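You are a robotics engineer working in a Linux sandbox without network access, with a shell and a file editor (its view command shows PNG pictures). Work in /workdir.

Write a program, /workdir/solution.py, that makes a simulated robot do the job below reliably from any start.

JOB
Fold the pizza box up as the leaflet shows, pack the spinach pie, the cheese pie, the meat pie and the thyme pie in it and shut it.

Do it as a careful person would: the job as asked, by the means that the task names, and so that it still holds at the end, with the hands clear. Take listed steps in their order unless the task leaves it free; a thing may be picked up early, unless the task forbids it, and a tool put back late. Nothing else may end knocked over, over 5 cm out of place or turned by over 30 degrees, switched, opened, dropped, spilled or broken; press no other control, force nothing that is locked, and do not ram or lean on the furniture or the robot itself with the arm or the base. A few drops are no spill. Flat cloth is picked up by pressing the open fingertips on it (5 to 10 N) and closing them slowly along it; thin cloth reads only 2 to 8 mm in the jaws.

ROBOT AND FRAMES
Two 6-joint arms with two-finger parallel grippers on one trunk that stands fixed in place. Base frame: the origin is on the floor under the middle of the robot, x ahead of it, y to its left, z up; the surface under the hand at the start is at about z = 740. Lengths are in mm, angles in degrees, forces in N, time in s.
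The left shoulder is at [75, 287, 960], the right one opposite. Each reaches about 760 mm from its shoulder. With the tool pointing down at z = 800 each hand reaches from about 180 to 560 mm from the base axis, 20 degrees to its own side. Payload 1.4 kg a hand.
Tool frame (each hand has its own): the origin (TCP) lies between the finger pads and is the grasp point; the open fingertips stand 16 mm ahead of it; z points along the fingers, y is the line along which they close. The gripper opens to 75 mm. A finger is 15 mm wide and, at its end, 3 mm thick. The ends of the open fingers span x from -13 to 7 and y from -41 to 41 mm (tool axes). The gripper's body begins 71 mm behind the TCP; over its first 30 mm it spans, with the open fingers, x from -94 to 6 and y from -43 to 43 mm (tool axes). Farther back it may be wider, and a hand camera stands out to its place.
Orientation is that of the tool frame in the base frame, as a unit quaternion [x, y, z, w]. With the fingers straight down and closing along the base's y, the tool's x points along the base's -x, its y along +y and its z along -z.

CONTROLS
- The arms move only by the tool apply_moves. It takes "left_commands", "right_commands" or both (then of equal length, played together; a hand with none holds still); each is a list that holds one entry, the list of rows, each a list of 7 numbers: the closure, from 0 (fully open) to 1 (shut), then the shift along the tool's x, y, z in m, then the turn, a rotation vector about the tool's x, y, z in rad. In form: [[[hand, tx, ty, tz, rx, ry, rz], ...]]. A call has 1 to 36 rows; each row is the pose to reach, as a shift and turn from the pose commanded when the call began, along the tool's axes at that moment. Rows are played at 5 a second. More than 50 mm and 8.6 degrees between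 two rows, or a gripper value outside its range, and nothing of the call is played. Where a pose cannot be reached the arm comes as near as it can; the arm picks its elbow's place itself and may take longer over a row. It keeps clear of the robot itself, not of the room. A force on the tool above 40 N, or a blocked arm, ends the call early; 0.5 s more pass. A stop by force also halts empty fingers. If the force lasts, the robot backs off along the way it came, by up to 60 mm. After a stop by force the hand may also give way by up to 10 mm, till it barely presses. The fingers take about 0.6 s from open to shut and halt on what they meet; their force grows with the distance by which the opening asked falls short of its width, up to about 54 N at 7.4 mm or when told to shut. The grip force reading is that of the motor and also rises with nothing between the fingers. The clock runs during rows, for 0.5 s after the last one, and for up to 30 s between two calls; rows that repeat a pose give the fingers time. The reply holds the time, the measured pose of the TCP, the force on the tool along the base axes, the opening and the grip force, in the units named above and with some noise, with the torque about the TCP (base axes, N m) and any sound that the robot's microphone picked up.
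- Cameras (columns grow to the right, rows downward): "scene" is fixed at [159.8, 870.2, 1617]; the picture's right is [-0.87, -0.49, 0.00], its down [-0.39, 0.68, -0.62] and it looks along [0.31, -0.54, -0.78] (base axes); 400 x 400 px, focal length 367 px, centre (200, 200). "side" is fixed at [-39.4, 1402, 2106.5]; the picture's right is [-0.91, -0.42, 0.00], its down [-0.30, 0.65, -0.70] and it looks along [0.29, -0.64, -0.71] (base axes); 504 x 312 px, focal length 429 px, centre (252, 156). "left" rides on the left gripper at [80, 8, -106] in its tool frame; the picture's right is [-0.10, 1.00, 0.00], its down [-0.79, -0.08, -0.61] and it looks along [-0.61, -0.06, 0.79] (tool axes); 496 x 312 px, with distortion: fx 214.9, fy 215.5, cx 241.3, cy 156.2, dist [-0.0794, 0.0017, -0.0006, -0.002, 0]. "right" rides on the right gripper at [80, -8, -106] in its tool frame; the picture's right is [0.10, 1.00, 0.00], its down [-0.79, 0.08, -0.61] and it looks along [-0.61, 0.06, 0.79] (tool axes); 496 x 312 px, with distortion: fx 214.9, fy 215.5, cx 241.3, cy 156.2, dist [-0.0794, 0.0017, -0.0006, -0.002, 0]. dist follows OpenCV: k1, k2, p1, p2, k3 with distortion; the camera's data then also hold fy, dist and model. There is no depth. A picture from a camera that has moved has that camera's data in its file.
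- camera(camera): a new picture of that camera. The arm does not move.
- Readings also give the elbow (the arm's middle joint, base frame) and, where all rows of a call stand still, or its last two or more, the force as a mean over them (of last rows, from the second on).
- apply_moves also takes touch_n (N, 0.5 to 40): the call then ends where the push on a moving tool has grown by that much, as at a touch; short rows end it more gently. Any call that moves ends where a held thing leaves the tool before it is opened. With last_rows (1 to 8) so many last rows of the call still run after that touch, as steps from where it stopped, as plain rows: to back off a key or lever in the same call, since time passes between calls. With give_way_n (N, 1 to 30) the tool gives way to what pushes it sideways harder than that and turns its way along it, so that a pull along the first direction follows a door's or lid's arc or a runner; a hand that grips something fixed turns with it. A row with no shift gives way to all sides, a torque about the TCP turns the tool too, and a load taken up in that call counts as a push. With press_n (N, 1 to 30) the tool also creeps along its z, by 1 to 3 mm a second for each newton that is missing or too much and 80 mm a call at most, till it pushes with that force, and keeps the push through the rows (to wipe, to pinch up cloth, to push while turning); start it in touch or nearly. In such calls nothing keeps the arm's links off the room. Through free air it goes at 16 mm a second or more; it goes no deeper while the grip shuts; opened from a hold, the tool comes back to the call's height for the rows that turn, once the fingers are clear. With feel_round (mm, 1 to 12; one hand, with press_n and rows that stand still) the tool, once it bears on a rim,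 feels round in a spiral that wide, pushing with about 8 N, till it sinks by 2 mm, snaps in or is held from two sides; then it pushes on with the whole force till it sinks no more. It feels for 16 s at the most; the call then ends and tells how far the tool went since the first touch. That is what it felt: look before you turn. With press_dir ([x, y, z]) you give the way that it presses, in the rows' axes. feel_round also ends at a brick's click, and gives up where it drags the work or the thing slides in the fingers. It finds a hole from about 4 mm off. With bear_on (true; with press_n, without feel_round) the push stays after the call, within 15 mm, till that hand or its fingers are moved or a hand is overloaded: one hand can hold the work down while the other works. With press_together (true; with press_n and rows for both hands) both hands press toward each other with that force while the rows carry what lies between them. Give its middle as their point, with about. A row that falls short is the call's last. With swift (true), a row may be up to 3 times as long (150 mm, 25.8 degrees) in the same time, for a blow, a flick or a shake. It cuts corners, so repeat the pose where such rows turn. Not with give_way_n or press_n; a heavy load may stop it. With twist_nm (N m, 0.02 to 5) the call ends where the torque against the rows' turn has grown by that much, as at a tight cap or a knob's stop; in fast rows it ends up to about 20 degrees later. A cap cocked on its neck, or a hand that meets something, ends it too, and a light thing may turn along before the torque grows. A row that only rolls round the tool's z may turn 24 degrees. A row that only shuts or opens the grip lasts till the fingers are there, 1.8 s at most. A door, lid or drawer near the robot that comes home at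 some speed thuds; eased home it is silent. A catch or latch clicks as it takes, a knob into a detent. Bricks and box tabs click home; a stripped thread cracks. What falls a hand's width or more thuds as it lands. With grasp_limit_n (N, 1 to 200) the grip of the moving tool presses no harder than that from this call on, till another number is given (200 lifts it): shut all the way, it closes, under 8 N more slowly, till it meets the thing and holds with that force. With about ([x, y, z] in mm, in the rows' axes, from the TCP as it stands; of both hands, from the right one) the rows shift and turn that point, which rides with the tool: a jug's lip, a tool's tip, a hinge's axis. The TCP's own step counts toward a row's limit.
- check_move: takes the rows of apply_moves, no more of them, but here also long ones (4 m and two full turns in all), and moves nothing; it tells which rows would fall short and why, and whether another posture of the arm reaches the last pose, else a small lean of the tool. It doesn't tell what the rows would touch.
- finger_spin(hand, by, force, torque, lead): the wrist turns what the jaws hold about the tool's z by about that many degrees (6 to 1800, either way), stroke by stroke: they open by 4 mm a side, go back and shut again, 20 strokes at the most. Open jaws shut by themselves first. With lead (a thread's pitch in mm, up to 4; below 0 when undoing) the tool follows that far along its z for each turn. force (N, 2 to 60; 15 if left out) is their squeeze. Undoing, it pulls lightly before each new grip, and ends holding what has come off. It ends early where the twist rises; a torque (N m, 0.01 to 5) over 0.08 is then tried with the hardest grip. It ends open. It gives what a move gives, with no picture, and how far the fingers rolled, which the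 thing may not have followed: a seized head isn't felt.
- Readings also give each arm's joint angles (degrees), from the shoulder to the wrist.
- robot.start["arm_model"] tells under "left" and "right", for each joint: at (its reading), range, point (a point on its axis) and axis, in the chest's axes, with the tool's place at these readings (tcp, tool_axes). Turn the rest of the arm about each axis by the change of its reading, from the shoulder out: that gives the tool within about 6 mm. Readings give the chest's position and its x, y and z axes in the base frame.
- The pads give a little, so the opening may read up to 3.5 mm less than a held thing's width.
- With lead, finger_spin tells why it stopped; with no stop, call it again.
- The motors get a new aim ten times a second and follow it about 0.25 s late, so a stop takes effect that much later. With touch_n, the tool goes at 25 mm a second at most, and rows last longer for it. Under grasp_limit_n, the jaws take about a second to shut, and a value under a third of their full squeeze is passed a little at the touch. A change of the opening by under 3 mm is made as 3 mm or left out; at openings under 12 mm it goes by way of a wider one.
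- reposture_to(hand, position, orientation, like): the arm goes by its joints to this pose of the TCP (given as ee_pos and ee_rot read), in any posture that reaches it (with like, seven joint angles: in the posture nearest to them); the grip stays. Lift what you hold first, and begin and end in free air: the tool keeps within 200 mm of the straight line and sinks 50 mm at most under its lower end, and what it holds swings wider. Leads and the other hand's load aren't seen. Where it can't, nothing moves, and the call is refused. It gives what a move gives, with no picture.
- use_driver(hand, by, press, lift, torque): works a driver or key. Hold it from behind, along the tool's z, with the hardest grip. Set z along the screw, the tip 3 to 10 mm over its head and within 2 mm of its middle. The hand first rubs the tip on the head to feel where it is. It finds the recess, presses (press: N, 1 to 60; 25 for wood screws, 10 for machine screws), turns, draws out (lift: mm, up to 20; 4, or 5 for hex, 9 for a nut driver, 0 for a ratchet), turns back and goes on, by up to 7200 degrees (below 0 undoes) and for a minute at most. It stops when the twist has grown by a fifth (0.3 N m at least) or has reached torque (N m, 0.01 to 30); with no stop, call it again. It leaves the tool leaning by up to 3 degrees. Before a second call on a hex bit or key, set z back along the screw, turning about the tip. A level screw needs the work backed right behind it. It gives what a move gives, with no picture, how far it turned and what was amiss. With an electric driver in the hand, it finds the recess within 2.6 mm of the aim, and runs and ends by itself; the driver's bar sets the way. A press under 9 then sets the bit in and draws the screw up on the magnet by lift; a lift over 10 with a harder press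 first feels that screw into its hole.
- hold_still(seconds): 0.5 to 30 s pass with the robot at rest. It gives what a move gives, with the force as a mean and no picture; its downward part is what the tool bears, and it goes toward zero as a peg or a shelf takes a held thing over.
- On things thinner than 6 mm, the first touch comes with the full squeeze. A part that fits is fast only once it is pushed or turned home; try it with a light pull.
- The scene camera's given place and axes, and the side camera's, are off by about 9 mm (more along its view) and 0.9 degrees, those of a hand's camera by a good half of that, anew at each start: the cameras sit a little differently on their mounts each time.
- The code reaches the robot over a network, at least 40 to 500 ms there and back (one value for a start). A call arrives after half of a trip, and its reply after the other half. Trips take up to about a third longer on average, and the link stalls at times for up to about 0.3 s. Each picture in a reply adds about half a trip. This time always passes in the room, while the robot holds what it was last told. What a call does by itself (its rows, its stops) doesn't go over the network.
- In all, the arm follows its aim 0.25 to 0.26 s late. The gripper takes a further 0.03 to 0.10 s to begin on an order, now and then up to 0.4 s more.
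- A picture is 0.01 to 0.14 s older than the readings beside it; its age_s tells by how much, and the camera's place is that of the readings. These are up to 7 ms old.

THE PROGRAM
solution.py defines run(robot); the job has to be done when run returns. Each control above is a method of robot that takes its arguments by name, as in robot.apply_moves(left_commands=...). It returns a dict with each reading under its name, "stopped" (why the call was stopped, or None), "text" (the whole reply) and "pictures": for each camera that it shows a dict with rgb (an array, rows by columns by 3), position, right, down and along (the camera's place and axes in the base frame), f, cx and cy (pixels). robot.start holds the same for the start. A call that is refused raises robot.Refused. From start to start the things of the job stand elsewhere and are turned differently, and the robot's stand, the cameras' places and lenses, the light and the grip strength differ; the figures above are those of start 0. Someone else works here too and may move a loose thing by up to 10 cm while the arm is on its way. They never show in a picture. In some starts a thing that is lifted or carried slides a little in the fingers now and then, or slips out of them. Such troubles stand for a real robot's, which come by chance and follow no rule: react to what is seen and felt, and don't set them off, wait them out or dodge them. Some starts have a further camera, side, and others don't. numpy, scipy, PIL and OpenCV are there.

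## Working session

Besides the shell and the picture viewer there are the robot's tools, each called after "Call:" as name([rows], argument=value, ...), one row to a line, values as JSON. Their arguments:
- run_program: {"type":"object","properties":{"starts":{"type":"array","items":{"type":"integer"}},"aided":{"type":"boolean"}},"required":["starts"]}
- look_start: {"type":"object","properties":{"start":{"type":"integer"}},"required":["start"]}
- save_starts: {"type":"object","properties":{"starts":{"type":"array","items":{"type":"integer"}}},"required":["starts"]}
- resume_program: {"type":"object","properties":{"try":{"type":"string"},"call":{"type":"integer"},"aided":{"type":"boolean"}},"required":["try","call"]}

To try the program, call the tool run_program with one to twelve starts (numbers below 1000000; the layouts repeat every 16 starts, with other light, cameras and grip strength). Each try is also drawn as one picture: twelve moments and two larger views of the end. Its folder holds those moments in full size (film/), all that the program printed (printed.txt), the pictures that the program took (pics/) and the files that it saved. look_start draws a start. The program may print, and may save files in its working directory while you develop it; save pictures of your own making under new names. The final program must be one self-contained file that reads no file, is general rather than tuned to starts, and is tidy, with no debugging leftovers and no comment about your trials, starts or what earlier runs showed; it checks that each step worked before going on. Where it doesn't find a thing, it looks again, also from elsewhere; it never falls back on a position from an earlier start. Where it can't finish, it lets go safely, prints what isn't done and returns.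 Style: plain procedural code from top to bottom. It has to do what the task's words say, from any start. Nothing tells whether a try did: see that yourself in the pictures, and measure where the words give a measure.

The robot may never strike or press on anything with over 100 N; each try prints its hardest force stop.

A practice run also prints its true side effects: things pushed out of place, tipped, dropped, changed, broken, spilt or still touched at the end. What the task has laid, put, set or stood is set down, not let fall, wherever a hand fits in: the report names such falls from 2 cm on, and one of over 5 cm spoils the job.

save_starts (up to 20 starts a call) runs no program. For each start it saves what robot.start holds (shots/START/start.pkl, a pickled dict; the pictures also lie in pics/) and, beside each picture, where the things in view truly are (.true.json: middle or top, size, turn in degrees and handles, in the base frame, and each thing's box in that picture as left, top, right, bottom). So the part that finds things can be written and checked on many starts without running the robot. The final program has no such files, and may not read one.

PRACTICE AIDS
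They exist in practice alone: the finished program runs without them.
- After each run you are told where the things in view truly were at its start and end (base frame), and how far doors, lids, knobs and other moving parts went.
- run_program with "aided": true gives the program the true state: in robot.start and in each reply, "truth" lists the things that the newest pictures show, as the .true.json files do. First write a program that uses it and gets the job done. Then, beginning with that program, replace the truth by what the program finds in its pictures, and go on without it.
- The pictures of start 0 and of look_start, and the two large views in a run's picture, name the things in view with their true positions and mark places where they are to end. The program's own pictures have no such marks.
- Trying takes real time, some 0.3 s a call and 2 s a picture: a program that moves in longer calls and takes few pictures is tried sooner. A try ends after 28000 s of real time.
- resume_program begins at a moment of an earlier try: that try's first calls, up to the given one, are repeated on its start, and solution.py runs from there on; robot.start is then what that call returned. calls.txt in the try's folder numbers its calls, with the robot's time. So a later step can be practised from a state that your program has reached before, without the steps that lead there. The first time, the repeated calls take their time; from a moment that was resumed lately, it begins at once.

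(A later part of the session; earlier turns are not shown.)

```bash
cd /workdir; cat src/50_steps.py
```

```text
# ---------------------------------------------------------------- finding the box

def level(point, height):
    return np.array([point[0], point[1], TABLE + height])


def heading(job):
    return turn(UP, job.x[2])


def at(job, u, v, height):
    return heading(job) @ (u, v, 0) + (job.x[0], job.x[1], TABLE + height)


def supposing(job, views, changes):
    """A fit of the views with some numbers of the box's state set anew, each given as (index, spread, value)."""
    trial = SimpleNamespace(**{**vars(job), "x": job.x.copy(), "P": job.P.copy()})
    for change in changes:
        loosen(trial, *change)
    x, P, counts = fit_views(trial, views)
    met, shown = counts.sum(0)
    covered = sum(card_covered(job, view, x[BOX]) for view in views)
    return SimpleNamespace(x=x, P=P, share=met / max(shown, 1), merit=covered - 5 * (shown - met) - 250 * bool(changes))


def observe(job, *cameras, views=(), guesses=()):
    """Updates the estimate from new pictures, trying guesses at creases too. Tells if the box lay elsewhere."""
    views, before = [*views, *look(job, *cameras)], job.x[:3].copy()
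    fits = [supposing(job, views, changes) for changes in [[], *guesses]]
    if max(fit.share for fit in fits) < 0.7:
        views += look(job, *(camera for camera in ("scene", "side") if camera in job.robot.start["pictures"] and camera not in cameras))
        fits = [supposing(job, views, changes) for changes in [[], *guesses]]
        for place, score in [find_box(job, view) for view in views]:
            if score > 0.3:
                fits += [supposing(job, views, [*zip(range(3), (15, 15, 3), place), *changes]) for changes in [[], *guesses]]
    best = max(fits, key=lambda fit: fit.merit)
    LOGP('   fit', cameras, ' '.join('%.2f/%d' % (fit.share, fit.merit - fits[0].merit) for fit in fits), when=len(fits) > 1 + len(guesses) or best is not fits[0])
    job.x, job.P, job.share = best.x, best.P, best.share
    return np.linalg.norm((job.x[:3] - before) * (1, 1, 3)) > 30


def recheck(job, hand):
    """Looks once more from where a hand is about to start its work."""
    unsettle(job, 1.5, 0.3)
    if observe(job, hand):
        raise Failed("the box has moved")


def unsettle(job, shift, swing):
    """Lets the box's place be less sure, as after it has been touched."""
    for index, spread in enumerate((shift, shift, swing)):
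        loosen(job, index, spread)


def view_from(job, hand, target, distance, roll=0, least_lean=0):
    """Brings a hand to where its camera sees the target in the free half of its picture."""
    def poses_of(style):
        R = downward(job, hand, target, *style[:2])
        return [(target - R @ (style[2] * unit([-0.28, 0, 0.96]) + (80, 0, -106)), R, 75)]

    styles = [(lean, roll * share, distance + extra) for extra in (0, 60) for share in (1, 0.6, 0)
              for lean in range(least_lean, 61, 10)]
    style = choose(job, hand, styles, poses_of, 25)
    if style is None:
        return False
    travel(job, hand, *poses_of(style)[0])
    return True


def facing(job, hand):
    """The quarter turn from the box's u axis that a hand's camera faces most nearly."""
    x = aimed_pose(job, hand)[1][:, 0] @ heading(job)
    return 90 * round(np.degrees(np.arctan2(-x[1], -x[0])) / 90)


def survey(job, *spots, way=None, distance=250, guesses=()):
    """Looks at the box around some points (u, v) with the left hand, facing this many degrees from its u axis."""
    views, way = [], facing(job, "left") if way is None else way
    for spot in spots:
        target = at(job, *spot, 0)
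        away = target - job.arm["left"].points[0]
        roll = job.x[2] + way - np.degrees(np.arctan2(away[1], away[0]))
        view_from(job, "left", target, distance, (roll + 180) % 360 - 180)
        views += look(job, "left")
    observe(job, "scene", views=views, guesses=guesses)


def park(job, hand):
    view_from(job, hand, np.array([400.0, 430.0 if hand == "left" else -400.0, TABLE]), 350)


def calibrate(job, hand, sights):
    for u, v, distance, roll, lean in sights:
        if view_from(job, hand, at(job, u, v, 0), distance, roll, lean):
            learn_mount(job, look(job, hand)[0])
            observe(job, hand)


def felt_height(job, hand, local, height):
    """Learns from a point of the hand that rests on something at this height over the table."""
    p, R = pose(job, hand)
    point, row = p + R @ local, np.zeros(len(job.x))
    row[PART[hand]] = error_effects(job.arm[hand], job.x[PART[hand]], job.q[hand], point)[2]
    miss = TABLE + height - point[2]
    if -7 < miss < 16:
        measure(job, row, miss, 0.8)


def touch_down(job, hand, p, R, opening, height):
    """Feels for a surface that should lie just under the fingertips at this pose. Tells if it is there."""
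    follow(job, hand, [(p + 8 * UP, R, opening)], speed=8)
    settle(job, hand, p + 8 * UP, R, opening, within=1.5)
    for step in (11, 5, 5, 5, 5):
        before, (aim, axes) = pose(job, hand)[0][2], aimed_pose(job, hand)
        if follow(job, hand, [(aim - step * UP, axes, opening)], speed=3) or before - pose(job, hand)[0][2] < 0.4 * step:
            LOGP('   touch %.1f' % (pose(job, hand)[0][2] - p[2]))
            felt_height(job, hand, TIP, height)
            return True
    return False


def tap(job, hand, spot):
    """Tells whether the shut fingertips find the table at a spot."""
    def poses_of(lean):
        R = downward(job, hand, spot, lean, 0)
        return [(level(spot, rise) - R @ TIP, R, 0) for rise in (60, 0)]

    lean = choose(job, hand, (0, 12, 24, 34), poses_of, 10)
    if lean is None:
        return False
    above, on = poses_of(lean)
    travel(job, hand, *above)
    found = touch_down(job, hand, *on, 0)
    follow(job, hand, [above], speed=14)
    return found


def feel_table_edge(job):
    """Taps the table before the blank, to learn how near to the robot the box may be slid."""
    frames = panel_frames(job.x[BOX])
    x, off, job.table_edge = 250, 250, job.x[0] - 118
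    while job.table_edge - off > 12:
        y = next(y for y in range(int(job.x[1]) - 100, -900, -20) if from_card(frames, level((x, y), 0)) > 20)
        if tap(job, "left", level((x, y), 0)):
            job.table_edge = x
        else:
            off = x
        x = (off + job.table_edge) / 2
    LOGP('table edge', job.table_edge)


# ---------------------------------------------------------------- raising a flap that lies flat

WIDTH = {"near side": 53.2, "far side": 53.2, "near wing": 43.1, "far wing": 43.1, "flap": 44.3}
LEVEL_TILT = -2.4
SIDE_PLACES, WING_PLACES = (0, -30, 30, -60, 60, -84, 84), (0, -40, 40)
PLACES = {"near side": SIDE_PLACES, "far side": SIDE_PLACES, "near wing": WING_PLACES, "far wing": WING_PLACES,
          "flap": (0, -30, 30, -58, 58)}


def hinge(job, name, along):
    """A point on a crease, and the level direction from there out over its flap."""
    parent, point, axis, _ = PANELS[name]
    R, t = (part[NAMES.index(parent)] for part in panel_frames(job.x[BOX]))
    axis = np.array([*axis, 0.0])
    return R @ ((*point, 0) + along * axis) + t, unit(cross(UP, R @ axis))


def rising(out, degrees):
    return out * np.cos(np.radians(degrees)) + UP * np.sin(np.radians(degrees))


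def jaws(out, side, tilt, inner_tip, opening):
    """The pose with one fingertip at a point and the other further out, the hand tilted inward."""
    R = tool_axes(rising(out, tilt - 90), side * rising(out, tilt))
    return inner_tip + rising(out, tilt) * opening / 2 - R @ TIP, R


def flap_site(job, name, tilts, overhang, last_pose):
    """Where along a flap, which way round and how far tilted the left hand can work on it, or None."""
    def site_of(style):
        crease, out = hinge(job, name, style[0])
        return SimpleNamespace(hand="left", name=name, along=style[0], side=style[1], tilt=style[2],
                               crease=crease, out=out, extra=0.0)

    def poses_of(style):
        site = site_of(style)
        tip, wide, last = last_pose(site)
        return [(*jaws(site.out, site.side, 0, tip + 70 * UP, wide), wide),
                (*jaws(site.out, site.side, -3, tip, wide), wide), last]

    places = [along for along in PLACES[name] if hinge(job, name, along)[0][0] > job.table_edge - overhang]
    for tilt in tilts:
        style = choose(job, "left", [(along, side, tilt) for along in places for side in (1, -1)], poses_of)
        if style:
            return site_of(style)
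    return None


def pinning_site(job, name, tilts, inset, gap):
    def last_pose(site):
        tip = site.crease - inset * site.out
        wide = min(75, inset + 8 + WIDTH[name] * np.cos(np.radians(job.x[CREASE[name]])))
        return tip, wide, (*jaws(site.out, site.side, site.tilt, tip, gap), gap)

    return flap_site(job, name, tilts, -8, last_pose)


def clamping_site(job, name, tilts):
    def last_pose(site):
        wide = WIDTH[name] * np.cos(np.radians(job.x[CREASE[name]])) + 18
        return site.crease - 12 * site.out, wide, (*fork_pose(site, grip_depth(job, name), 92 + site.tilt, 2 + site.tilt), 3)

    return flap_site(job, name, tilts, 28, last_pose)


def straddle(job, site, spare, wide):
    """Sets one fingertip a little beyond a flap's edge and the other on the card inside its crease."""
    hand, name = site.hand, site.name
    for above in (True, False):
        site.crease, site.out = hinge(job, name, site.along)
        angle = np.radians(job.x[CREASE[name]])
        site.reach = WIDTH[name] * np.cos(angle) + HALF_CARD * np.sin(angle)
        site.tip = site.crease + (site.reach + spare - wide) * site.out + HALF_CARD * UP
        p, R = jaws(site.out, site.side, LEVEL_TILT, site.tip, wide)
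        if above:
            travel(job, hand, p + (WIDTH[name] * np.sin(angle) + 45) * UP, R, wide)
            recheck(job, hand)
    follow(job, hand, [(p + 6 * UP, R, wide)], speed=12, grasp_limit_n=200)
    settle(job, hand, p + 6 * UP, R, wide, within=1.2)
    aim, axes = aimed_pose(job, hand)
    follow(job, hand, [(aim - 11 * UP, axes, wide)], speed=3)
    felt_height(job, hand, TIP, 1.2)


def pinned(job, site, tilt, gap, newtons, slant, share=0.0):
    """The pose to command for the inner fingertip to pin the card down, pushing inward by a share of that."""
    force = -newtons * ((1 + site.extra) * UP + slant * site.out)
    return bearing(job, site.hand, *jaws(site.out, site.side, tilt, site.tip, gap), force, site.tip + share * gap * site.out)


def pin(job, site, tilt, gap, newtons, slant, share, opening):
    """Pins the card down, and makes up for what the push then lacks."""
    follow(job, site.hand, [(*pinned(job, site, tilt, gap, newtons, slant, share), opening)], speed=14, rest=2)
    site.extra = float(np.clip(site.extra + 1 - (force_on(job, site.hand)[2] + 1.5) / newtons, -0.2, 0.3))


def leave(job, site, tilt, gap):
    """Eases off a flap, lets it spring back and rises."""
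    hand, out, side = site.hand, site.out, site.side
    follow(job, hand, [(*pinned(job, site, tilt, 75, 6, 0), 75)], speed=14, rest=2)
    follow(job, hand, [(*jaws(out, side, tilt, site.tip + 5 * UP, 75), 75)], speed=20, spin=6, rest=0)


def pinch_flap(job, site, inset):
    """Pinches a low flap's edge against a fingertip that pins the card, and tilts it up. Tells if it held."""
    hand, start = site.hand, job.x[CREASE[site.name]]
    wide = min(75, WIDTH[site.name] + inset + 10)
    straddle(job, site, 4.5, wide)
    gap = min(wide - 8, site.reach + inset)
    follow(job, hand, [(*pinned(job, site, LEVEL_TILT, wide, 11, 0.33, 0.45), wide)], speed=14, rest=0)
    site.tip = site.crease + (site.reach - gap) * site.out + HALF_CARD * UP
    follow(job, hand, [(*pinned(job, site, LEVEL_TILT, gap, 11, 0.33, 0.45), gap - 1)], rest=4)
    pin(job, site, LEVEL_TILT, gap, 25, 0.2, 0.1, gap - 1)
    follow(job, hand, [(*pinned(job, site, LEVEL_TILT, gap, 25, 0.2, 0.1), 0)], rest=3, grasp_limit_n=20)
    held, last = opening_of(job, hand) > WIDTH[site.name] - 12, 0
    if held:
        way = [(*pinned(job, site, tilt, gap, np.interp(tilt, (22, 45), (25, 16)), np.interp(tilt, (18, 45), (0.2, -0.3)), -0.2), 0)
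               for tilt in np.linspace(0, site.tilt, int(site.tilt / 2.5))]
        stopped = follow(job, hand, way, speed=30, spin=6, rest=25)
        held, last = not stopped and opening_of(job, hand) > WIDTH[site.name] - 16, site.tilt
    DEBUG(job, site, 'pinch')
    leave(job, site, last, gap)
    follow(job, hand, [(*jaws(site.out, site.side, 0, site.tip + 65 * UP, 75), 75)], speed=14, spin=6)
    loosen(job, CREASE[site.name], 6, max(start, 0.65 * (site.tilt + start + inset / 2 - 12) if held else 8))
    unsettle(job, 4, 1.2)
    return held


def fork_pose(site, depth, angle, tilt):
    """The pose whose outer pad has a flap's edge that deep, while the inner fingertip rides on its face."""
    out, width, slant = site.out, WIDTH[site.name], np.radians(angle - tilt)
    gap = min(width * np.cos(slant), depth / np.tan(slant)) + 3 * np.sin(slant)
    edge = site.crease + width * rising(out, angle) + HALF_CARD * np.sin(slant) * rising(out, tilt)
    return jaws(out, site.side, tilt, edge + depth * rising(out, tilt - 90) - gap * rising(out, tilt), gap)


def grip_depth(job, name):
    return min(WIDTH[name] - 28, 22, WIDTH[name] * np.sin(np.radians(job.x[CREASE[name]])) - HALF_CARD)


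def press_flap(job, site, radius):
    """Parts the jaws a little round a leaning flap, and presses it right down with the outer fingertip."""
    def pressed(angle, newtons, opening):
        tip = site.crease + radius * rising(site.out, angle) + HALF_CARD * rising(site.out, angle - 90)
        p, R = jaws(site.out, site.side, site.tilt, tip - opening * rising(site.out, site.tilt), opening)
        return (*bearing(job, site.hand, p, R, -newtons * (UP + 0.3 * site.out), tip), opening)

    first = 90 + site.tilt
    follow(job, site.hand, [(*pressed(first, 7, 3)[:2], 0)], speed=14, rest=1)
    follow(job, site.hand, [pressed(first, 8, 13)], rest=2, sliding=True)
    DEBUG(job, site, 'parted')
    way = [pressed(first + (152 - first) * share, 8 + 4.5 * share, 13) for share in np.linspace(0, 1, 7)]
    follow(job, site.hand, way, speed=14, rest=55, sliding=True)
    DEBUG(job, site, 'pressed')
    follow(job, site.hand, [pressed(first, 6, 13), pressed(first, 2, 13)], speed=14, rest=0, sliding=True)


def stand_flap(job, site):
    """Shuts the jaws on a flap that is part way up, which stands it between them, and tilts it inward."""
    hand = site.hand
    straddle(job, site, 7, min(75, WIDTH[site.name] * np.cos(np.radians(job.x[CREASE[site.name]])) + 18))
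    start, depth, bend = job.x[CREASE[site.name]], grip_depth(job, site.name), 87 + site.tilt
    way = [(*fork_pose(site, depth, angle, 0), 0) for angle in np.linspace(start, 90, 20)]
    if start > 30:
        follow(job, hand, [(*way[0][:2], job.grip[hand])], rest=0)
    follow(job, hand, way[:1], rest=4, grasp_limit_n=22)
    follow(job, hand, way[1:], rest=2)
    held = 0.8 < opening_of(job, hand) < 9
< truncated lines 320-501 >
...8 < opening_of(job, "left") < 6
    if held:
        follow(job, "left", [(*ear_grip(job, name, side, angle, 0), 0) for angle in np.linspace(first, bend, 24)], spin=7.5, rest=40)
        LOGP(name, style, opening_of(job, "left"), TRUE(job, name, PANELS[name][0]))
        held = 0.8 < opening_of(job, "left") < 6 and np.abs(job.aim["left"] - job.q["left"]).max() < 12
        first = rest_angle(bend)
        follow(job, "left", [(*ear_grip(job, name, side, angle, 0), 0) for angle in np.linspace(bend, first, 10)], spin=7.5)
        loosen(job, CREASE[name], *((3, first) if held else (20, 40)))
    follow(job, "left", [(*ear_grip(job, name, side, first, 0), 26)], rest=3)
    follow(job, "left", [(*ear_grip(job, name, side, first, 50), 26)], speed=14)
    wall = CREASE[PANELS[name][0]]
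    loosen(job, wall, 1.5, min(job.x[wall], 91) if held else job.x[wall])
    unsettle(job, 3, 1)
    observe(job, "left", "scene")
    if not held:
        raise Failed("the %s does not stay in" % name)


# ---------------------------------------------------------------- the front wall

def toward(degrees):
    """The direction of a panel, inward and upward, that has been turned this far up from lying flat."""
    return np.array([-np.cos(np.radians(degrees)), np.sin(np.radians(degrees))])


def stage(tip, force, tilt, opening):
    """The pushing fingertip's place and force (inward, up) from the front crease, the hand's tilt and its opening."""
    return SimpleNamespace(tip=np.array(tip, float), force=np.array(force, float), tilt=tilt, opening=opening)


def lifting_stage(front):
    bent = min(front / 16, 1)
    wall = front + 15 * bent
    face = max(wall, 65)
    edge = 53.2 * toward(front) + 6.7 * toward(front + 8 * bent) + 52 * toward(wall)
    force = bent * 2.3 * toward((front + wall) / 2 + 90) - 1.5 * unit(edge)
    return stage(edge - min(17, edge[1] - 3) * toward(face) - 2 * toward(face + 90), force, -40, 0)


def leaning_stage(tip, force, tilt):
    """A stage with the outer fingertip against the upright front wall."""
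    return stage(tip, force, tilt, (tip[0] + HALF_CARD) / np.cos(np.radians(tilt)))


def between(a, b):
    count = int(max(np.linalg.norm(b.tip - a.tip) / 5, abs(b.opening - a.opening) / 3.2, np.linalg.norm(b.force - a.force) / 2, 1))
    return [stage(*(x + (y - x) * (i + 1) / count for x, y in zip(vars(a).values(), vars(b).values()))) for i in range(count)]


def rolling_pose(job, style, stage, back=0.0):
    """The hand's pose at a stage of the roll, its push and the point where that acts."""
    along, side, swing = style
    crease, out = hinge(job, "front", along)
    point = crease + (back - stage.tip[0]) * out + stage.tip[1] * UP
    p, R = jaws(out, side, stage.tilt, point, stage.opening)
    lean = turn(out, swing)
    return point + lean @ (p - point), lean @ R, stage.force[1] * UP - stage.force[0] * out, point


def clamp_side(job):
    """Holds the near wall upright, and the box down by it, with the left hand. Gives the way out."""
    hand, u = "left", PANELS["near side"][1][0]
    top = u - 30 * np.cos(np.radians(job.x[CREASE["near side"]]))

    def poses_of(style):
        return [(*wall_grip(job.x[:3], top, style[0], 1, rise, style[1]), 50) for rise in (60, 0)]

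    style = choose(job, hand, [(v, lean) for lean in (14, 7, 0) for v in (45, 60, 25)], poses_of, 15)
    if style is None:
        raise Failed("the near wall is out of reach")
    travel(job, hand, *poses_of(style)[0])
    recheck(job, hand)
    above, low = poses_of(style)
    follow(job, hand, [low], grasp_limit_n=200)
    p, R = wall_grip(job.x[:3], u, style[0], 1, 0, style[1])
    R = heading(job) @ turn((0, 1, 0), 2) @ heading(job).T @ R
    follow(job, hand, [(p, R, 0)], rest=6)
    if not 0.5 < opening_of(job, hand) < 6:
        raise Failed("the left hand does not find the near wall")
    loosen(job, CREASE["near side"], 1, 90)
    unsettle(job, 4, 1.5)
    return [above, (p, R, 50), (p, R, 50), (p, R, 0)]


def arch_stage(outer_tip, push):
    """A stage with the wide open jaws astride a front wall that is half rolled."""
    return stage(outer_tip + 75 * toward(130), (push, 0), -50, 75)


def get_under(job, style, first, hold):
    """Tips the box up by the left hand's hold, and slips the right fingertips under the edge of its flat front."""
    hand = "right"
    p, R = rolling_pose(job, style, first, 18)[:2]
    follow(job, hand, [(p + 20 * UP, R, 0)])
    touch_down(job, hand, p - (p + R @ TIP)[2] * UP + (TABLE + 2.8) * UP, R, 0, 2.8)
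    p, R = hold[-1][:2]
    tip, pivot = turn(heading(job)[:, 0], -5), at(job, 0, 110, 0)
    follow(job, "left", [(pivot + tip @ (p - pivot) + 8 * UP, tip @ R, 0)], speed=6, spin=2, rest=2)
    under = rolling_pose(job, style, first, -2)[:2]
    follow(job, hand, [(*under, 0)], speed=6)
    settle(job, hand, *under, 0, within=2)


def roll_through(job, style, stages):
    way = []
    for step in (step for a, b in zip(stages, stages[1:]) for step in between(a, b)):
        p, R, force, point = rolling_pose(job, style, step)
        way.append((*bearing(job, "right", p, R, force, point), step.opening))
    follow(job, "right", way, speed=14, spin=5, rest=2, sliding=True, grasp_limit_n=200)
    TELL(job, 'plan %s %.0f' % (to_box(job, point)[1:], step.opening), "right", 'front top inner fs')


def roll_front(job, hold):
    """Lifts the front wall by the edge of its inner wall and rolls that over the ears. Gives the hand's style."""
    hand = "right"
    front, bent = job.x[CREASE["front"]], job.x[CREASE["top"]] + job.x[CREASE["inner"]]
    lift = [lifting_stage(angle) for angle in np.arange(7, 52, 4.0) if angle >= min(front - 8, 40)]
    over = [stage((-32, 82), (2.4, 0.3), -40, 25), stage((-16, 83), (2.2, 0), -40, 45), stage((0, 84), (2.2, 0), -40, 56),
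            stage((10, 84), (5, -0.5), -40, 56), stage((18, 81), (6.5, -2.5), -40, 56), stage((26, 75), (4.5, -3.5), -40, 56)]
    if bent > 48:
        lift, over = [arch_stage((-40, 28), 0)], [arch_stage((-20, 32), 4), arch_stage((-1.5, 32), 7)]
    down = [stage((31, 66), (3.5, -4.5), -40, 56), stage((33, 56), (4, -7), -40, 48), leaning_stage((33, 46), (4, -8), -32),
            leaning_stage((31, 35), (4, -6), -18), leaning_stage((29, 23), (3, -4), -5), leaning_stage((28, 9), (2, -3), 0)]

    def poses_of(style):
        return [(*rolling_pose(job, style, stage)[:2], stage.opening) for stage in lift[::3] + over + down]

    styles = [(along, side, swing) for swing in (0, 15, 28) for along in (0, 22, -22) for side in (1, -1)]
    style = choose(job, hand, styles, poses_of, 8)
    LOGP('roll', style, front, bent, style and ease(job, hand, poses_of(style)))
    if style is None:
        raise Failed("the front wall is out of reach")
    p, R = rolling_pose(job, style, lift[0], 18)[:2]
    travel(job, hand, p + 70 * UP, R, lift[0].opening)
    recheck(job, hand)
    if front < 12:
        get_under(job, style, lift[0], hold)
    else:
        follow(job, hand, [(*rolling_pose(job, style, lift[0], 18)[:2], lift[0].opening)])
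    p, R = hold[-1][:2]
    follow(job, "left", [(p, R, 0), (*bearing(job, "left", p, R, -24 * UP, p + R @ TIP), 0)], speed=6, spin=2, rest=2)
    roll_through(job, style, lift[:1] + lift + over)
    roll_through(job, style, over[-1:] + down)
    keep(job, 'down')
    return style


def latch_front(job, style):
    """Squeezes the rolled front wall low down, and pushes it down between the pads for its tabs to click home."""
    hand = "right"
    for attempt in range(3):
        if opening_of(job, hand) > 12:
            pushes = [leaning_stage((28, 9), (2, -newtons), 0) for newtons in (3, 11 + 2 * attempt)]
            roll_through(job, style, pushes[:1] + pushes)
            roll_through(job, style, pushes[::-1] + [leaning_stage((9, 9), (1, 0), 0)])
        follow(job, hand, [(*pose(job, hand), job.grip[hand])], speed=14, sliding=True)
        move_jaws(job, hand, 0, 6, grasp_limit_n=200, sliding=True)
        TELL(job, 'squeezed', hand, 'front top inner')
        if 6 < opening_of(job, hand) < 12:
            move_jaws(job, hand, 0, 7, grasp_limit_n=22, sliding=True)
            resume(job, hand)
            p, R = aimed_pose(job, hand)
            follow(job, hand, [(*pressing(job, hand, p, R, 28, p + R @ TIP), 0)], rest=5, speed=4, sliding=True)
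            TELL(job, 'pushed', hand, 'front top inner')
        if job.clicks >= 2 or opening_of(job, hand) <= 6:
            break
    follow(job, hand, [(*pose(job, hand), 0)], speed=14, sliding=True)
    resume(job, hand)
    move_jaws(job, hand, 34, 3)
    p, R = aimed_pose(job, hand)
    follow(job, hand, [(p + 30 * UP, R, 34), (p + 68 * UP - 4 * heading(job)[:, 1], lean_back(job, hand, p, 10) @ R, 34)])


# ---------------------------------------------------------------- the lid

def lid_point(job, back, lid, local):
    """Where a point of the lid, given as on the flat blank, is at these angles of the back wall and the lid."""
    box = job.x[BOX].copy()
    box[CREASE["back"]], box[CREASE["lid"]] = back, lid
    return placed(panel_frames(box), [NAMES.index("lid")], np.array([local], float))[0]


def raise_back(job):
    """Takes the lid by a wing and swings it up till the back wall stands."""
    hand = "left"

    def top(style):
        return min(92, style[2][1] + 70)

    def grip(style, angle, rise=0.0):
        name, v, leans = style
        R = heading(job) @ turn((1, 0, 0), np.interp(angle, (0, top(style)), leans)) @ tool_axes(-UP, (1, 0, 0))
        return lid_point(job, angle, 0, (PANELS[name][1][0], v, 19)) - R @ (TIP + (0, 0, rise)), R

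    def poses_of(style):
        return [(*grip(style, angle, rise), 40) for angle, rise in ((0, 50), (0, 0), (45, 0), (top(style), 0), (44, 55))]

    styles = [(name, v, (first, last)) for last in (26, 20, 14, 7, 0) for first in (-12, 0)
              for name in ("near wing", "far wing") for v in (270, 245)]
    style = choose(job, hand, styles, poses_of, 5)
    if style is None:
        raise Failed("the lid's wings are out of reach")
    travel(job, hand, *grip(style, 0, 50), 40)
    recheck(job, hand)
    follow(job, hand, [(*grip(style, 0), 40)], grasp_limit_n=20)
    follow(job, hand, [(*grip(style, 0), 0)], rest=6)
    if not 0.8 < opening_of(job, hand) < 6:
        raise Failed("the left hand does not find the lid's wing")
    follow(job, hand, [(*grip(style, angle), 0) for angle in np.linspace(0, top(style), 19)], speed=18, spin=6, rest=45)
    TELL(job, 'back 90 %s' % (style,), hand, 'back lid fw nw flap')
    follow(job, hand, [(*grip(style, angle), 0) for angle in np.linspace(top(style), 44, 9)], speed=18, spin=6)
    follow(job, hand, [(*grip(style, 44), 30)], rest=3)
    follow(job, hand, [(*grip(style, 44, 55), 30)], speed=14)
    loosen(job, CREASE["back"], 6, 30)
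    loosen(job, CREASE["lid"], 4, -1)


def poking_pose(job, style, inward, height):
    """The right hand's shut fingers, pointing into the box, with their end at a place from the front crease."""
    along, side, lean, swing = style
    crease, out = hinge(job, "front", along)
    ahead = turn(UP, -swing) @ -out
    R = tool_axes(rising(ahead, lean - 90), side * rising(ahead, lean))
    return crease - inward * out + height * UP - R @ TIP, R


def guard_front(job):
    """Sets the right fingertips before the front wall, so that the box can't slide away."""
    styles = [(0, side, lean, swing) for lean in (62, 55) for swing in (10, 25) for side in (1, -1)]
    style = choose(job, "right", styles, lambda style: [(*poking_pose(job, style, *place), 0) for place in
                                                        ((-40, 85), (-4, 42), (22, 61))], 12)
    if style is None:
        raise Failed("the front wall is out of reach")
    travel(job, "right", *poking_pose(job, style, -40, 85), 0)
    recheck(job, "right")
    follow(job, "right", [(*poking_pose(job, style, -14, 42), 0)], grasp_limit_n=200)
    settle(job, "right", *poking_pose(job, style, -14, 42), 0, within=1.5)
    aim, axes = aimed_pose(job, "right")
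    follow(job, "right", [(aim + 9 * heading(job)[:, 1], axes, 0)], speed=5)
    LOGP('guard', style)
    return style


def shut_lid(job, guard):
    """Pushes the lid over from behind with the fingertips, tucks its flap in and presses it home."""
    hand = "left"
    start = job.x[CREASE["back"]], min(job.x[CREASE["lid"]], 60)

    def push(style, back, lid, off=0.0):
        out, lean = np.array(style) * np.interp(lid, (35, 72), (1, 0.4))
        behind = heading(job)[:, 1]
        R = heading(job) @ turn((0, 1, 0), -out) @ turn((1, 0, 0), -lean) @ tool_axes(-UP, (0, 1, 0))
        slope = max(back + lid, 105 - lean)
        edge = lid_point(job, back, lid, (0, 349.7, -HALF_CARD))
        across = np.interp(slope, (90, 150), (3.5, 1.5)) * rising(behind, slope - 90) + off * behind
        return edge - np.interp(lid, (20, 75), (25, 36)) * rising(behind, slope) + across - R @ TIP, R

    def pressed(lid, newtons):
        p, R = push(style, 90, lid)
        return (*bearing(job, hand, p, R, -newtons * UP, p + R @ TIP), 0)

    first = list(np.linspace(start, (90, max(6, start[1])), 10))
    first += [(90, lid) for lid in (*range(14, 70, 6), 73.5) if lid > start[1]]
    style = choose(job, hand, [(out, lean) for lean in (20, 12) for out in (28, 40)],
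                   lambda style: [(*push(style, *angles, 25), 0) for angles in first[:1]])
    if style is None:
        raise Failed("the lid is out of reach")
    p, R = push(style, *start, 25)
    travel(job, hand, p + 70 * UP, R, 0)
    follow(job, hand, [(p, R, 0)], grasp_limit_n=200)
    follow(job, hand, [(*push(style, *angles), 0) for angles in first], speed=14)
    settle(job, hand, *push(style, 90, 73.5), 0, within=1.5)
    TELL(job, 'lid 73.5 %s' % (style,), hand, 'back lid fw nw flap ns fs')
    keep(job, 'rests')
    follow(job, "right", [(*poking_pose(job, guard, *place), 0) for place in ((-12, 42), (-12, 74))], speed=8)
    settle(job, "right", *poking_pose(job, guard, -12, 74), 0, within=1.5)
    nudge(job, "right", 27 * heading(job)[:, 1])
    settle(job, "right", *poking_pose(job, guard, 15, 74), 0, tries=1, within=2)
    TELL(job, 'poked', 'right', 'back lid flap')
    nudge(job, hand, push(style, 90, 76)[0] - push(style, 90, 73.5)[0])
    nudge(job, "right", -9 * UP - 2 * heading(job)[:, 1])
    nudge(job, hand, push(style, 90, 80)[0] - push(style, 90, 76)[0])
    TELL(job, 'lid in', hand, 'back lid flap')
    follow(job, "right", [(*poking_pose(job, guard, *place), 0) for place in ((-15, 66), (-50, 85))], speed=8)
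    follow(job, hand, [pressed(lid, 3) for lid in (85, 88, 90)], speed=4)
    TELL(job, 'lid 90', hand, 'back lid fw nw flap')
    follow(job, hand, [pressed(90, 9)], speed=5, rest=65)
    p, R = push(style, 90, 90)
    follow(job, hand, [(p + 8 * UP, R, 0)], speed=5)
    follow(job, hand, [(p + 80 * UP, R, 0)])
    loosen(job, CREASE["back"], 2, 88)
    loosen(job, CREASE["lid"], 3, 91)
    unsettle(job, 4, 1)
```

```bash
cd /workdir; sed -n 318,503p src/50_steps.py
```

```text
    follow(job, hand, way[1:], rest=2)
    held = 0.8 < opening_of(job, hand) < 9
    way = [fork_pose(site, depth, 90 + tilt, tilt) for tilt in np.arange(site.tilt, -1, -3.0)[::-1]]
    if held:
        further = (36 if start < 50 else 30) <= site.tilt < 60
        follow(job, hand, [(p - 3 * UP, R, 0) for p, R in way], speed=14, rest=18 if further else 85, grasp_limit_n=50)
        DEBUG(job, site, 'stand')
        if further:
            press_flap(job, site, WIDTH[site.name] - depth)
            bend = 150
        follow(job, hand, [(p, R, job.grip[hand]) for p, R in way[::-2]], speed=25, spin=6.5, rest=0, sliding=True)
    follow(job, hand, [(*way[0], 55)], rest=3)
    follow(job, hand, [(way[0][0] + 45 * UP, way[0][1], 55)], speed=14)
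    loosen(job, CREASE[site.name], 8, max(start, rest_angle(bend)) if held else start)
    for ear in (name for name in NAMES if PANELS[name][0] == site.name):
        loosen(job, CREASE[ear], 6)
    unsettle(job, 6, 2)


def rest_angle(bend):
    """The angle that a crease springs back to after it has been held bent for some seconds."""
    return 0.63 * bend - 5


def raise_flap(job, name, least, place=None):
    """Works a flap up stage by stage, with the box kept near a place, till it stays at the least angle or more."""
    point, axis = np.array(PANELS[name][1:3])
    spots = [point * (1, 0.9) + out * np.array([-axis[1], axis[0]]) for out in (50, -110)]
    for attempt in range(10):
        angle = job.x[CREASE[name]]
        if angle >= least:
            return
        least -= 2 * (angle > least - 10)
        if place:
            shift_box(job, place, [point * (1.25 if angle < 19 else 0.85, 1)])
        if angle < 19:
            deep = angle < 3.5 and attempt > 0
            site = pinning_site(job, name, *(((17,), 20, 70) if deep else ((45, 40, 35, 30, 22), 2, WIDTH[name])))
            site and pinch_flap(job, site, 24 if deep else 2)
        elif site := clamping_site(job, name, (62, 48, 42, 37, 33, 30, 22, 12)):
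            stand_flap(job, site)
        if not site:
            raise Failed("the %s is out of reach" % name)
        angles = np.clip(job.x[CREASE[name]] + np.array([-30, 30]), 3, 85)
        survey(job, *spots, guesses=[[(CREASE[name], 8, angle)] for angle in angles])
        AFTER(job, name)
    raise Failed("the %s does not stay up" % name)


# ---------------------------------------------------------------- moving and holding the box

def room_at(job, place):
    """The room that the box would have there, to the tray and to whatever stands beyond it."""
    points = placed(panel_frames(np.r_[place, job.x[3:17]]), EDGE_PANEL, EDGE_POINT)
    return min(job.far_limit - points[:, 0].max(), from_tray(job.tray, points) - 12)


def support_at(job, place, needs):
    """How far onto the table the box's middle strip and some further points (u, v) of it would lie there."""
    points = np.array([(-45, -100), (-45, 350), *needs])
    return (points @ turn(UP, place[2])[0, :2]).min() + place[0] - job.table_edge


def best_place(job, wish, needs):
    """The place nearest to the wish that the box can slide to."""
    now = job.x[:3]
    needed = min(0, room_at(job, now) - 2)
    steps = np.stack(np.meshgrid(np.arange(-120, 121, 8), np.arange(0, 300, 12), (-12, -6, 0, 6, 12)), -1).reshape(-1, 3)
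    for step in sorted(steps, key=lambda step: np.linalg.norm(step * (2, 1, 6))):
        place = wish + step
        if support_at(job, place, needs) >= 12 and room_at(job, place) >= 0 and \
                all(room_at(job, now + share * (place - now)) >= needed for share in np.linspace(0.1, 0.9, 9)):
            return place
    return now.copy()


def wall_grip(place, u, v, side, rise, lean=0):
    B = turn(UP, place[2])
    R = B @ turn((1, 0, 0), -lean) @ tool_axes(-UP, (side, 0, 0))
    return B @ (u, v, 0) + (place[0], place[1], TABLE + 28 + rise) - R @ TIP, R


def shift_box(job, wish, needs=()):
    """Slides the box by a standing side wall to the best place near the wish."""
    for _ in range(3):
        goal = best_place(job, np.array(wish, float), needs)
        if np.linalg.norm((goal - job.x[:3]) * (1, 0.6, 4)) < 16 and support_at(job, job.x[:3], needs) > 2:
            return
        styles = [(name, v, side) for v in (40, 0, 70, -40) for name in ("near side", "far side") for side in (1, -1)
                  if job.x[CREASE[name]] > 45]

        def poses_of(style):
            u = PANELS[style[0]][1][0]
            return [(*wall_grip(place, u, *style[1:], rise), 56) for place in (job.x[:3], goal) for rise in (50, 0)]

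        style = choose(job, "left", styles, poses_of)
        if style is None:
            raise Failed("no wall to slide the box by is in reach")
        name, v, side = style
        u = PANELS[name][1][0]
        top = u + np.sign(u) * 30 * np.cos(np.radians(job.x[CREASE[name]]))
        travel(job, "left", *wall_grip(job.x[:3], top, v, side, 55), 56)
        recheck(job, "left")
        start = job.x[:3].copy()
        follow(job, "left", [(*wall_grip(start, top, v, side, 0), 56)], grasp_limit_n=40)
        follow(job, "left", [(*wall_grip(start, u, v, side, 0), 0)], rest=6)
        if 0.8 < opening_of(job, "left") < 6:
            follow(job, "left", [(*wall_grip(start + share * (goal - start), u, v, side, 4), 0)
                                 for share in np.linspace(0, 1, 9)], speed=8, spin=2)
            settle(job, "left", *wall_grip(goal, u, v, side, 2), 0, within=3)
            for index in range(3):
                loosen(job, index, 0.1, goal[index])
        p, R = aimed_pose(job, "left")
        follow(job, "left", [(p, R, 56)], rest=3)
        follow(job, "left", [(p + 55 * UP, R, 56)], speed=14)
        unsettle(job, 6, 2)
        loosen(job, CREASE[name], 2)
        survey(job, (0, 30))
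        LOGP('shift', style, goal, job.x[:3])


def hold_box(job, hand, spots, way, leans, newtons, height=3):
    """Presses the box down with both fingertips of a hand, which point this many degrees from its u axis."""
    ahead = heading(job) @ turn(UP, way)[:, 0]

    def poses_of(style):
        R = tool_axes(rising(ahead, style[1] - 90), style[2] * cross(UP, ahead))
        return [(at(job, *style[0], height + rise) - R @ TIP, R, 36) for rise in (70, 0)]

    style = choose(job, hand, [(spot, lean, side) for spot in spots for lean in leans for side in (1, -1)], poses_of, 15)
    if style is None:
        raise Failed("the %s hand finds no place to hold the box" % hand)
    above, (p, R, _) = poses_of(style)
    travel(job, hand, *above)
    recheck(job, hand)
    follow(job, hand, [(p + 5 * UP, R, 36)], speed=12, rest=0)
    follow(job, hand, [(p - 5 * UP, R, 36)], speed=3, rest=0)
    for _ in range(3):
        follow(job, hand, [(*pressing(job, hand, p, R, newtons, p + R @ TIP), 36)], rest=2)
        if force_on(job, hand)[2] > 0.7 * newtons:
            return [above, (p + 6 * UP, R, 36)]
        p = p - 5 * UP
    raise Failed("the %s hand does not find the box under it" % hand)


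def facing_from(job, hand, u, v):
    """The direction from an arm's foot to a point of the box, in degrees from its u axis."""
    away = (at(job, u, v, 0) - job.arm[hand].points[0]) @ heading(job)
    return np.degrees(np.arctan2(away[1], away[0]))


def let_go(job, hand, hold):
    follow(job, hand, hold[::-1], speed=12)
    unsettle(job, 2, 0.5)


# ---------------------------------------------------------------- the ears

def ear_grip(job, name, side, angle, rise):
    """The pose with the jaws round an ear that is bent by this angle, and the wrist over its crease."""
    u, v = np.sign(PANELS[name][1])
    lean = 30 * np.cos(np.radians(job.x[CREASE[PANELS[name][0]]])) * max(0, 1 - angle / 60)
    way = heading(job) @ (-u * np.sin(np.radians(angle)), v * np.cos(np.radians(angle)), 0)
    R = tool_axes(rising(way, -90 if side > 0 else -66), side * cross(way, UP))
    return at(job, u * (96.5 + lean), v * 98.3, 33 + rise) + 46 * way - R @ TIP, R


def fold_ear(job, name, bend=146):
    """Takes an ear between the jaws and turns it about its crease, far enough for it to stay square."""
    start = job.x[CREASE[name]]

    def poses_of(style):
        return [(*ear_grip(job, name, style[0], angle, rise), 40)
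                for angle, rise in ((start + style[1], 50), (start + style[1], 0), (50, 0), (100, 0), (bend, 0))]

    style = choose(job, "left", [(side, lead) for lead in (0, 15, 28) for side in (1, -1)], poses_of, 12)
    if style is None:
        raise Failed("the %s is out of reach" % name)
    side, first, wide = style[0], start + style[1], 40 + style[1]
    travel(job, "left", *ear_grip(job, name, side, first, 50), wide)
    recheck(job, "left")
    follow(job, "left", [(*ear_grip(job, name, side, first, 0), wide)], grasp_limit_n=22)
    follow(job, "left", [(*ear_grip(job, name, side, first, 0), 0)], rest=6)
    held = 0.8 < opening_of(job, "left") < 6
    if held:
        follow(job, "left", [(*ear_grip(job, name, side, angle, 0), 0) for angle in np.linspace(first, bend, 24)], spin=7.5, rest=40)
```

```bash
cd /workdir; cat src/70_job.py src/75_run.py src/80_dev.py m1.py
```

```text
# ---------------------------------------------------------------- the job

WALL_PLACE, FAR_WALL_PLACE, FRONT_PLACE = (398, 230, 2), (380, 230, 2), (385, 120, 6)
EARS = ("near back ear", "far back ear", "far front ear", "near front ear")


def find_blank(job):
    """Finds the flat blank, and learns from looking at it how the left arm truly stands."""
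    job.x[:3] = 430, 200, 0
    for spot in (None, (430, 250), (400, 450), (480, 50)):
        if spot:
            park(job, "right")
            view_from(job, "left", level(spot, 0), 420)
        views = look(job, "scene", "left") if spot else look(job, "scene")
        place, score = max((find_box(job, view) for view in views), key=lambda found: found[1])
        fit = supposing(job, views, list(zip(range(3), (30, 30, 4), place)))
        if score > 0.4 and fit.share > 0.5:
            break
    else:
        raise Failed("the blank is not to be found")
    job.x, job.P = fit.x, fit.P
    calibrate(job, "left", [(0, 60, 330, 0, 0), (0, 200, 300, 50, 0), (0, -60, 300, -60, 0),
                            (-40, 30, 260, -90, 10), (-40, 30, 260, 90, 10)])
    job.far_limit = placed(panel_frames(job.x[BOX]), EDGE_PANEL, EDGE_POINT)[:, 0].max() + 55


def make_room(job):
    park(job, "left")
    calibrate(job, "right", [(0, -150, 330, 0, 0), (0, -170, 280, 40, 10)])
    locate_tray(job)
    feel_table_edge(job)
    park(job, "left")
    clear_tray(job)
    park(job, "right")


def raise_sides(job):
    first, second = ("near side", "far side") if job.x[0] >= 400 else ("far side", "near side")
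    raise_flap(job, first, 50)
    for name in (second, first):
        raise_flap(job, name, *((89, FAR_WALL_PLACE) if name == "far side" else (68, WALL_PLACE)))


def fold_ears(job):
    shift_box(job, WALL_PLACE)
    survey(job, (0, 200), way=90)
    calibrate(job, "right", [(0, -120, 330, 0, 0), (0, -150, 280, -60, 0), (0, -120, 280, 50, 10), (0, -60, 260, -50, 20)])
    for u, swing, names in ((-62, 0, EARS[:3]), (62, 15, EARS[3:])):
        names = [name for name in names if job.x[CREASE[name]] < 70]
        if names:
            hold = hold_box(job, "right", [(u, -195)], facing_from(job, "right", u, -195) + swing, (34, 25), 16)
            for name in names:
                fold_ear(job, name)
            survey(job, (0, 100), way=0)
            let_go(job, "right", hold)
    park(job, "right")


def check_front(job):
    for name, angle in (("front", 89.5), ("top", 84), ("inner", 95), ("near side", 89), ("far side", 89)):
        loosen(job, CREASE[name], 1, angle)
    survey(job, (0, -60), way=0, guesses=[
        [(CREASE[name], 10, angle) for name, angle in zip(("front", "top", "inner"), angles)]
        for angles in ((5, 3, 3), (50, 3, 3), (50, 55, 45), (50, 30, 85))])
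    if job.x[CREASE["front"]] < 80:
        raise Failed("the front wall does not stay rolled over")


def fold_front(job):
    shift_box(job, FRONT_PLACE)
    if job.x[CREASE["front"]] < 80:
        hold = clamp_side(job)
        latch_front(job, roll_front(job, hold))
        park(job, "right")
        let_go(job, "left", hold)
    for v in (-92, -95, -89):
        check_front(job)
        park(job, "left")
        hold = hold_box(job, "right", [(0, v), (-25, v)], 81, (8, 16, 24), 28, 56)
        TELL(job, 'ridge', 'right', 'front top inner')
        let_go(job, "right", hold)
        park(job, "right")
        if job.clicks >= 2:
            break
    check_front(job)


def raise_lid_flaps(job):
    survey(job, (0, 250))
    for name in ("near wing", "far wing", "flap"):
        raise_flap(job, name, 85, FRONT_PLACE)


def raise_back_wall(job):
    shift_box(job, FRONT_PLACE)
    park(job, "left")
    hold = hold_box(job, "right", [(45, 0), (30, 0), (10, 0), (0, -20)], 88, (35, 28), 13)
    raise_back(job)
    let_go(job, "right", hold)
    park(job, "right")
    survey(job, (0, 200), way=0, distance=330, guesses=[[(CREASE["back"], 6, angle)] for angle in (5, 48)])
    if job.x[CREASE["back"]] < 12:
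        raise Failed("the back wall does not stay up")


def pack_pies(job):
    park(job, "left")
    for name in PIES:
        pack_pie(job, name)
    park(job, "right")


def shut_box(job):
    survey(job, (0, 200), way=0, distance=330)
    shut_lid(job, guard_front(job))
    park(job, "right")
    survey(job, (0, 0), way=0, distance=300, guesses=[[(CREASE["back"], 6, back), (CREASE["lid"], 8, lid)] for back, lid in ((85, 72), (70, 45))])
    if job.x[CREASE["back"]] + job.x[CREASE["lid"]] < 174:
        raise Failed("the lid is not shut")


def tidy_up(job):
    park(job, "left")
    return_tray(job)
    park(job, "right")


def back_off(job):
    """Lets go of whatever the hands hold, lifts them clear and looks again."""
    for hand in HANDS[::-1]:
        try:
            resume(job, hand)
            p, R = aimed_pose(job, hand)
            if p[2] < TABLE + 130:
                move_jaws(job, hand, min(opening_of(job, hand) + 20, 75), 4)
                follow(job, hand, [(p + 30 * UP, R, job.grip[hand]), (p + 80 * UP, lean_back(job, hand, p, 12) @ R, job.grip[hand])])
            park(job, hand)
        except (Failed, job.robot.Refused) as trouble:
            print("The %s hand could not draw back: %s." % (hand, trouble))
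    unsettle(job, 8, 3)
    observe(job, "scene", "left")


STEPS = [("find the blank", find_blank), ("make room", make_room), ("raise the side walls", raise_sides),
         ("fold the ears in", fold_ears), ("roll the front wall over", fold_front),
         ("raise the lid's wings and flap", raise_lid_flaps), ("raise the back wall", raise_back_wall),
         ("pack the pies", pack_pies), ("shut the lid", shut_box)]


def attempt(job, words, step):
    """Does a step, drawing back and trying anew where it goes wrong. Tells if it got done."""
    for _ in range(4):
        try:
            step(job)
            DONE(job, words)
            return True
        except (Failed, job.robot.Refused) as trouble:
            print("Could not %s: %s." % (words, str(trouble).splitlines()[0]))
            FAILED(job, trouble)
            back_off(job)
            TELL(job, 'backed off')
    return False


def run(robot):
    job = begin(robot)
    undone = []
    for words, step in STEPS:
        if undone or not attempt(job, words, step):
            undone.append(words)
    if not attempt(job, "put the tray back", tidy_up):
        undone.append("put the tray back")
    print("Not done: %s." % "; ".join(undone) if undone else "The box is folded, packed and shut.")
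# ---- development aids
import pickle, os
np.set_printoptions(precision=1,suppress=True,linewidth=220)
TRUE_NAME={'pizza box '+a:b for a,b in {'left side':'near side','right side':'far side','left front ear':'near front ear','right front ear':'far front ear','left back ear':'near back ear','right back ear':'far back ear','front wall':'front','wall top':'top','inner wall':'inner','back wall':'back','lid':'lid','left lid wing':'near wing','right lid wing':'far wing','lid flap':'flap'}.items()}
SHORT={n:(''.join(w[0] for w in n.split()) if ' ' in n else n) for n in NAMES}
LOG=[]
def true_text(reply,skip0=True):
    T=reply.get('truth') or []
    return ' '.join(f"{SHORT[TRUE_NAME[t['name']]]}={t['now']:.1f}" for t in T if t['name'] in TRUE_NAME and (abs(t['now'])>0.6 or not skip0))+' |'+' '.join(f" {t['centre']} {t['yaw']} tilt {t['tilt']}" for t in T if t['name']=='pizza box')
class Spy:
    def __init__(s,robot): s.r=robot; s.start=robot.start; s.Refused=robot.Refused; s.n=0; s.last=robot.start; s.job=None; s.truth={}; s.aided='truth' in robot.start
    def __getattr__(s,name):
        def call(**kw):
            o=getattr(s.r,name)(**kw); s.n+=1
            if name=='camera':
                for t in o.get('truth') or []: s.truth[t['name']]=t
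                LOG.append(dict(n=s.n,cam=kw['camera'],pic={**o['pictures'][kw['camera']],'rgb':cv2.imencode('.png',o['pictures'][kw['camera']]['rgb'])[1]},read={k:v for k,v in s.last.items() if k not in('pictures','text')},truth=o.get('truth'),x=None if s.job is None else s.job.x.copy(),P=None if s.job is None else s.job.P.astype(np.float32)))
                s.cam=o
            elif 'left_ee_pos' in o:
                s.last=o
                extra=[l for l in o['text'].split('\n') if l.split(':')[0] not in o or 'sound' in l or 'heard' in l]
                if o['stopped'] or extra: print('   #%d'%s.n,(o['stopped'] or '').split(';')[0][11:],*extra)
            return o
        return call
def spy_begin(robot,state=None):
    spy=Spy(robot)
    if state is None: job=begin(spy)
    else:
        job=SimpleNamespace(**pickle.load(open(state,'rb'))); job.robot=spy; spy.n=job.n; spy.last=job.reading
    if isinstance(job.tray,tuple): job.tray=np.r_[job.tray[0][:2],np.degrees(np.arctan2(job.tray[1][1,0],job.tray[1][0,0]))]
    spy.job=job
    return job
def keep(job,tag=''):
    d={k:v for k,v in vars(job).items() if k!='robot'}; d['n']=job.robot.n; d['reading']={k:v for k,v in job.reading.items() if k!='pictures'}
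    pickle.dump(d,open(f'state_{job.robot.n}.pkl','wb')); print('== kept',job.robot.n,tag)
def dump(): pickle.dump(LOG,open('log.pkl','wb'))
def to_box(job,p): return (p-[job.x[0],job.x[1],TABLE])@turn(UP,job.x[2])
def tell(job,hand,tag='',cam=None):
    p,R=pose(job,hand); a,Ra=aimed_pose(job,hand); o=job.reading; B=turn(UP,job.x[2])
    g=o[hand+'_opening']/2
    s=f"#{job.robot.n} {tag} tips {to_box(job,p+R@[2,-g,16])} {to_box(job,p+R@[2,g,16])} lag {(p-a)@B} {to_vector(R@Ra.T)@B} F {np.array(o.get(hand+'_mean force',o[hand+'_wrist_force']))@B} op {2*g} {o[hand+'_grip_force']}"
    if cam:
        look(job,cam); s+=' T: '+true_text(job.robot.cam)
    print(s)
def est(job): return str(job.x[:3])+' '+' '.join(f"{SHORT[n]}={job.x[i]:.0f}" for n,i in CREASE.items() if abs(job.x[i])>0.6)


MOVES=[]
_play=play
def play(job,hand,steps,**o):
    s=_play(job,hand,steps,**o)
    MOVES.append(dict(x=job.x.copy(),n=job.robot.n,hand=hand,aim=steps[-1][0].copy(),q=job.q[hand].copy(),stop=s,read={k:v for k,v in job.reading.items() if k not in('pictures','text','truth')}))
    return s
def dump(): pickle.dump(LOG,open('log.pkl','wb')); pickle.dump(MOVES,open('moves.pkl','wb'))
def truth_of(job,name):
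    if not job.robot.aided: return np.nan
    for cam in('scene','left','right'):
        look(job,cam)
        for t in job.robot.cam.get('truth') or []:
            if TRUE_NAME.get(t['name'])==name: return t['now']
    return np.nan
def LOGP(*a,when=True):
    if when: print(*a)
def DEBUG(job,site,tag):
    h=site.hand; o=opening_of(job,h); p,R=pose(job,h)
    print(f"  #{job.robot.n} {SHORT[site.name]} {tag} {site.along},{site.side} tilt {np.degrees(np.arcsin(R[2,1]*site.side)):.0f}/{site.tilt} op {o:.1f} true {truth_of(job,site.name):.0f}",end='')
def AFTER(job,name):
    t=truth_of(job,name); print(f' -> est {job.x[CREASE[name]]:.0f} true {t:.0f} at {job.x[:3]} sh {job.share:.2f}'+(' BAD' if abs(t-job.x[CREASE[name]])>8 else ''))
def TRUE(job,*names):
    return ' '.join(w for w in all_truth(job).split('|')[0].split() if w.split('=')[0] in [SHORT[n] for n in names])
def cheat(job,cams=('scene','left')):
    for cam in cams:
        look(job,cam)
        for t in job.robot.cam.get('truth') or []:
            if t['name'] in TRUE_NAME: loosen(job,CREASE[TRUE_NAME[t['name']]],1,t['now'])
def all_truth(job,cams=('scene','left')):
    T={}
    for cam in cams if job.robot.aided else ():
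        look(job,cam)
        for t in job.robot.cam.get('truth') or []: T[t['name']]=t
    return true_text({'truth':list(T.values())})
def TELL(job,tag,hand=None,only=None):
    if hand:
        p,R=pose(job,hand); a,Ra=aimed_pose(job,hand); B=heading(job); T=dict(w.split('=') for w in all_truth(job,('scene',hand)).split('|')[0].split())
        print(f"#{job.robot.n} {tag} tip {to_box(job,p+R@(TIP+(0,np.sign(R[:,1]@B[:,1])*opening_of(job,hand)/2,0)))} lag {np.round((p-a)@B).astype(int)} F {np.round(force_on(job,hand)@B).astype(int)} op {opening_of(job,hand)} T:",' '.join(f'{k}={float(T[k]):.0f}' for k in only.split() if k in T))
    else: print(f'#{job.robot.n}',tag,'est',est(job),'sh %.2f\n      T:'%job.share,re.sub(r'\.\d','',all_truth(job)))
def dev_tray(job):
    look(job,'scene'); P=np.array([t['centre'] for n,t in {**{t['name']:t for t in job.robot.start.get('truth') or []},**job.robot.truth}.items() if n.endswith(' pie')])
    c=P.mean(0); z=(((P-c)[:,:2]@[1,1j])**4).sum(); job.tray=np.r_[c[:2],np.degrees(np.angle(-z))/4]; print('tray',len(P),c)
def resumed(robot):
    import glob
    for f in sorted(glob.glob('/workdir/runs/*/state_*.pkl'))[::-1][:400]:
        r=pickle.load(open(f,'rb'))['reading']
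        if abs(r['time']-robot.start['time'])<3 and np.abs(np.array(r['left_ee_pos'])-robot.start['left_ee_pos']).max()<1.5 and np.abs(np.array(r['right_ee_pos'])-robot.start['right_ee_pos']).max()<1.5:
            print('state',f); return spy_begin(robot,f)
    raise Exception('no state')
import traceback,time,sys
FIRST,LAST=0,99
done=[]
def DONE(job,words):
    k=([w for w,_ in STEPS0]+[words]).index(words)
    if k>1: TELL(job,words)
    keep(job,'%d t=%.0f'%(k,job.reading['time'])); done.append(k)
    if k>=LAST: raise SystemExit
def FAILED(job,e):
    print("FAILED",str(e)[:150],[(f.name) for f in traceback.extract_tb(e.__traceback__)][1:]); done.append('F(%s)'%str(e)[:40])
    if 'DRY' in globals() and not os.environ.get('RETRY'): raise SystemExit
    keep(job,'failed')
STEPS0=list(STEPS); _run=run; _begin=begin
def begin(robot):
    if isinstance(robot,Spy): return _begin(robot)
    return spy_begin(robot) if FIRST==0 or 'DRY' in globals() else resumed(robot)
def run(robot):
    out=sys.stdout
    if 'DRY' not in globals(): sys.stdout=open('log.txt','w',buffering=1); STEPS[:]=STEPS0[FIRST:]
    try: _run(robot)
    except SystemExit: pass
    finally:
        dump(); sys.stdout=out
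        if 'DRY' not in globals(): print(*done)
```

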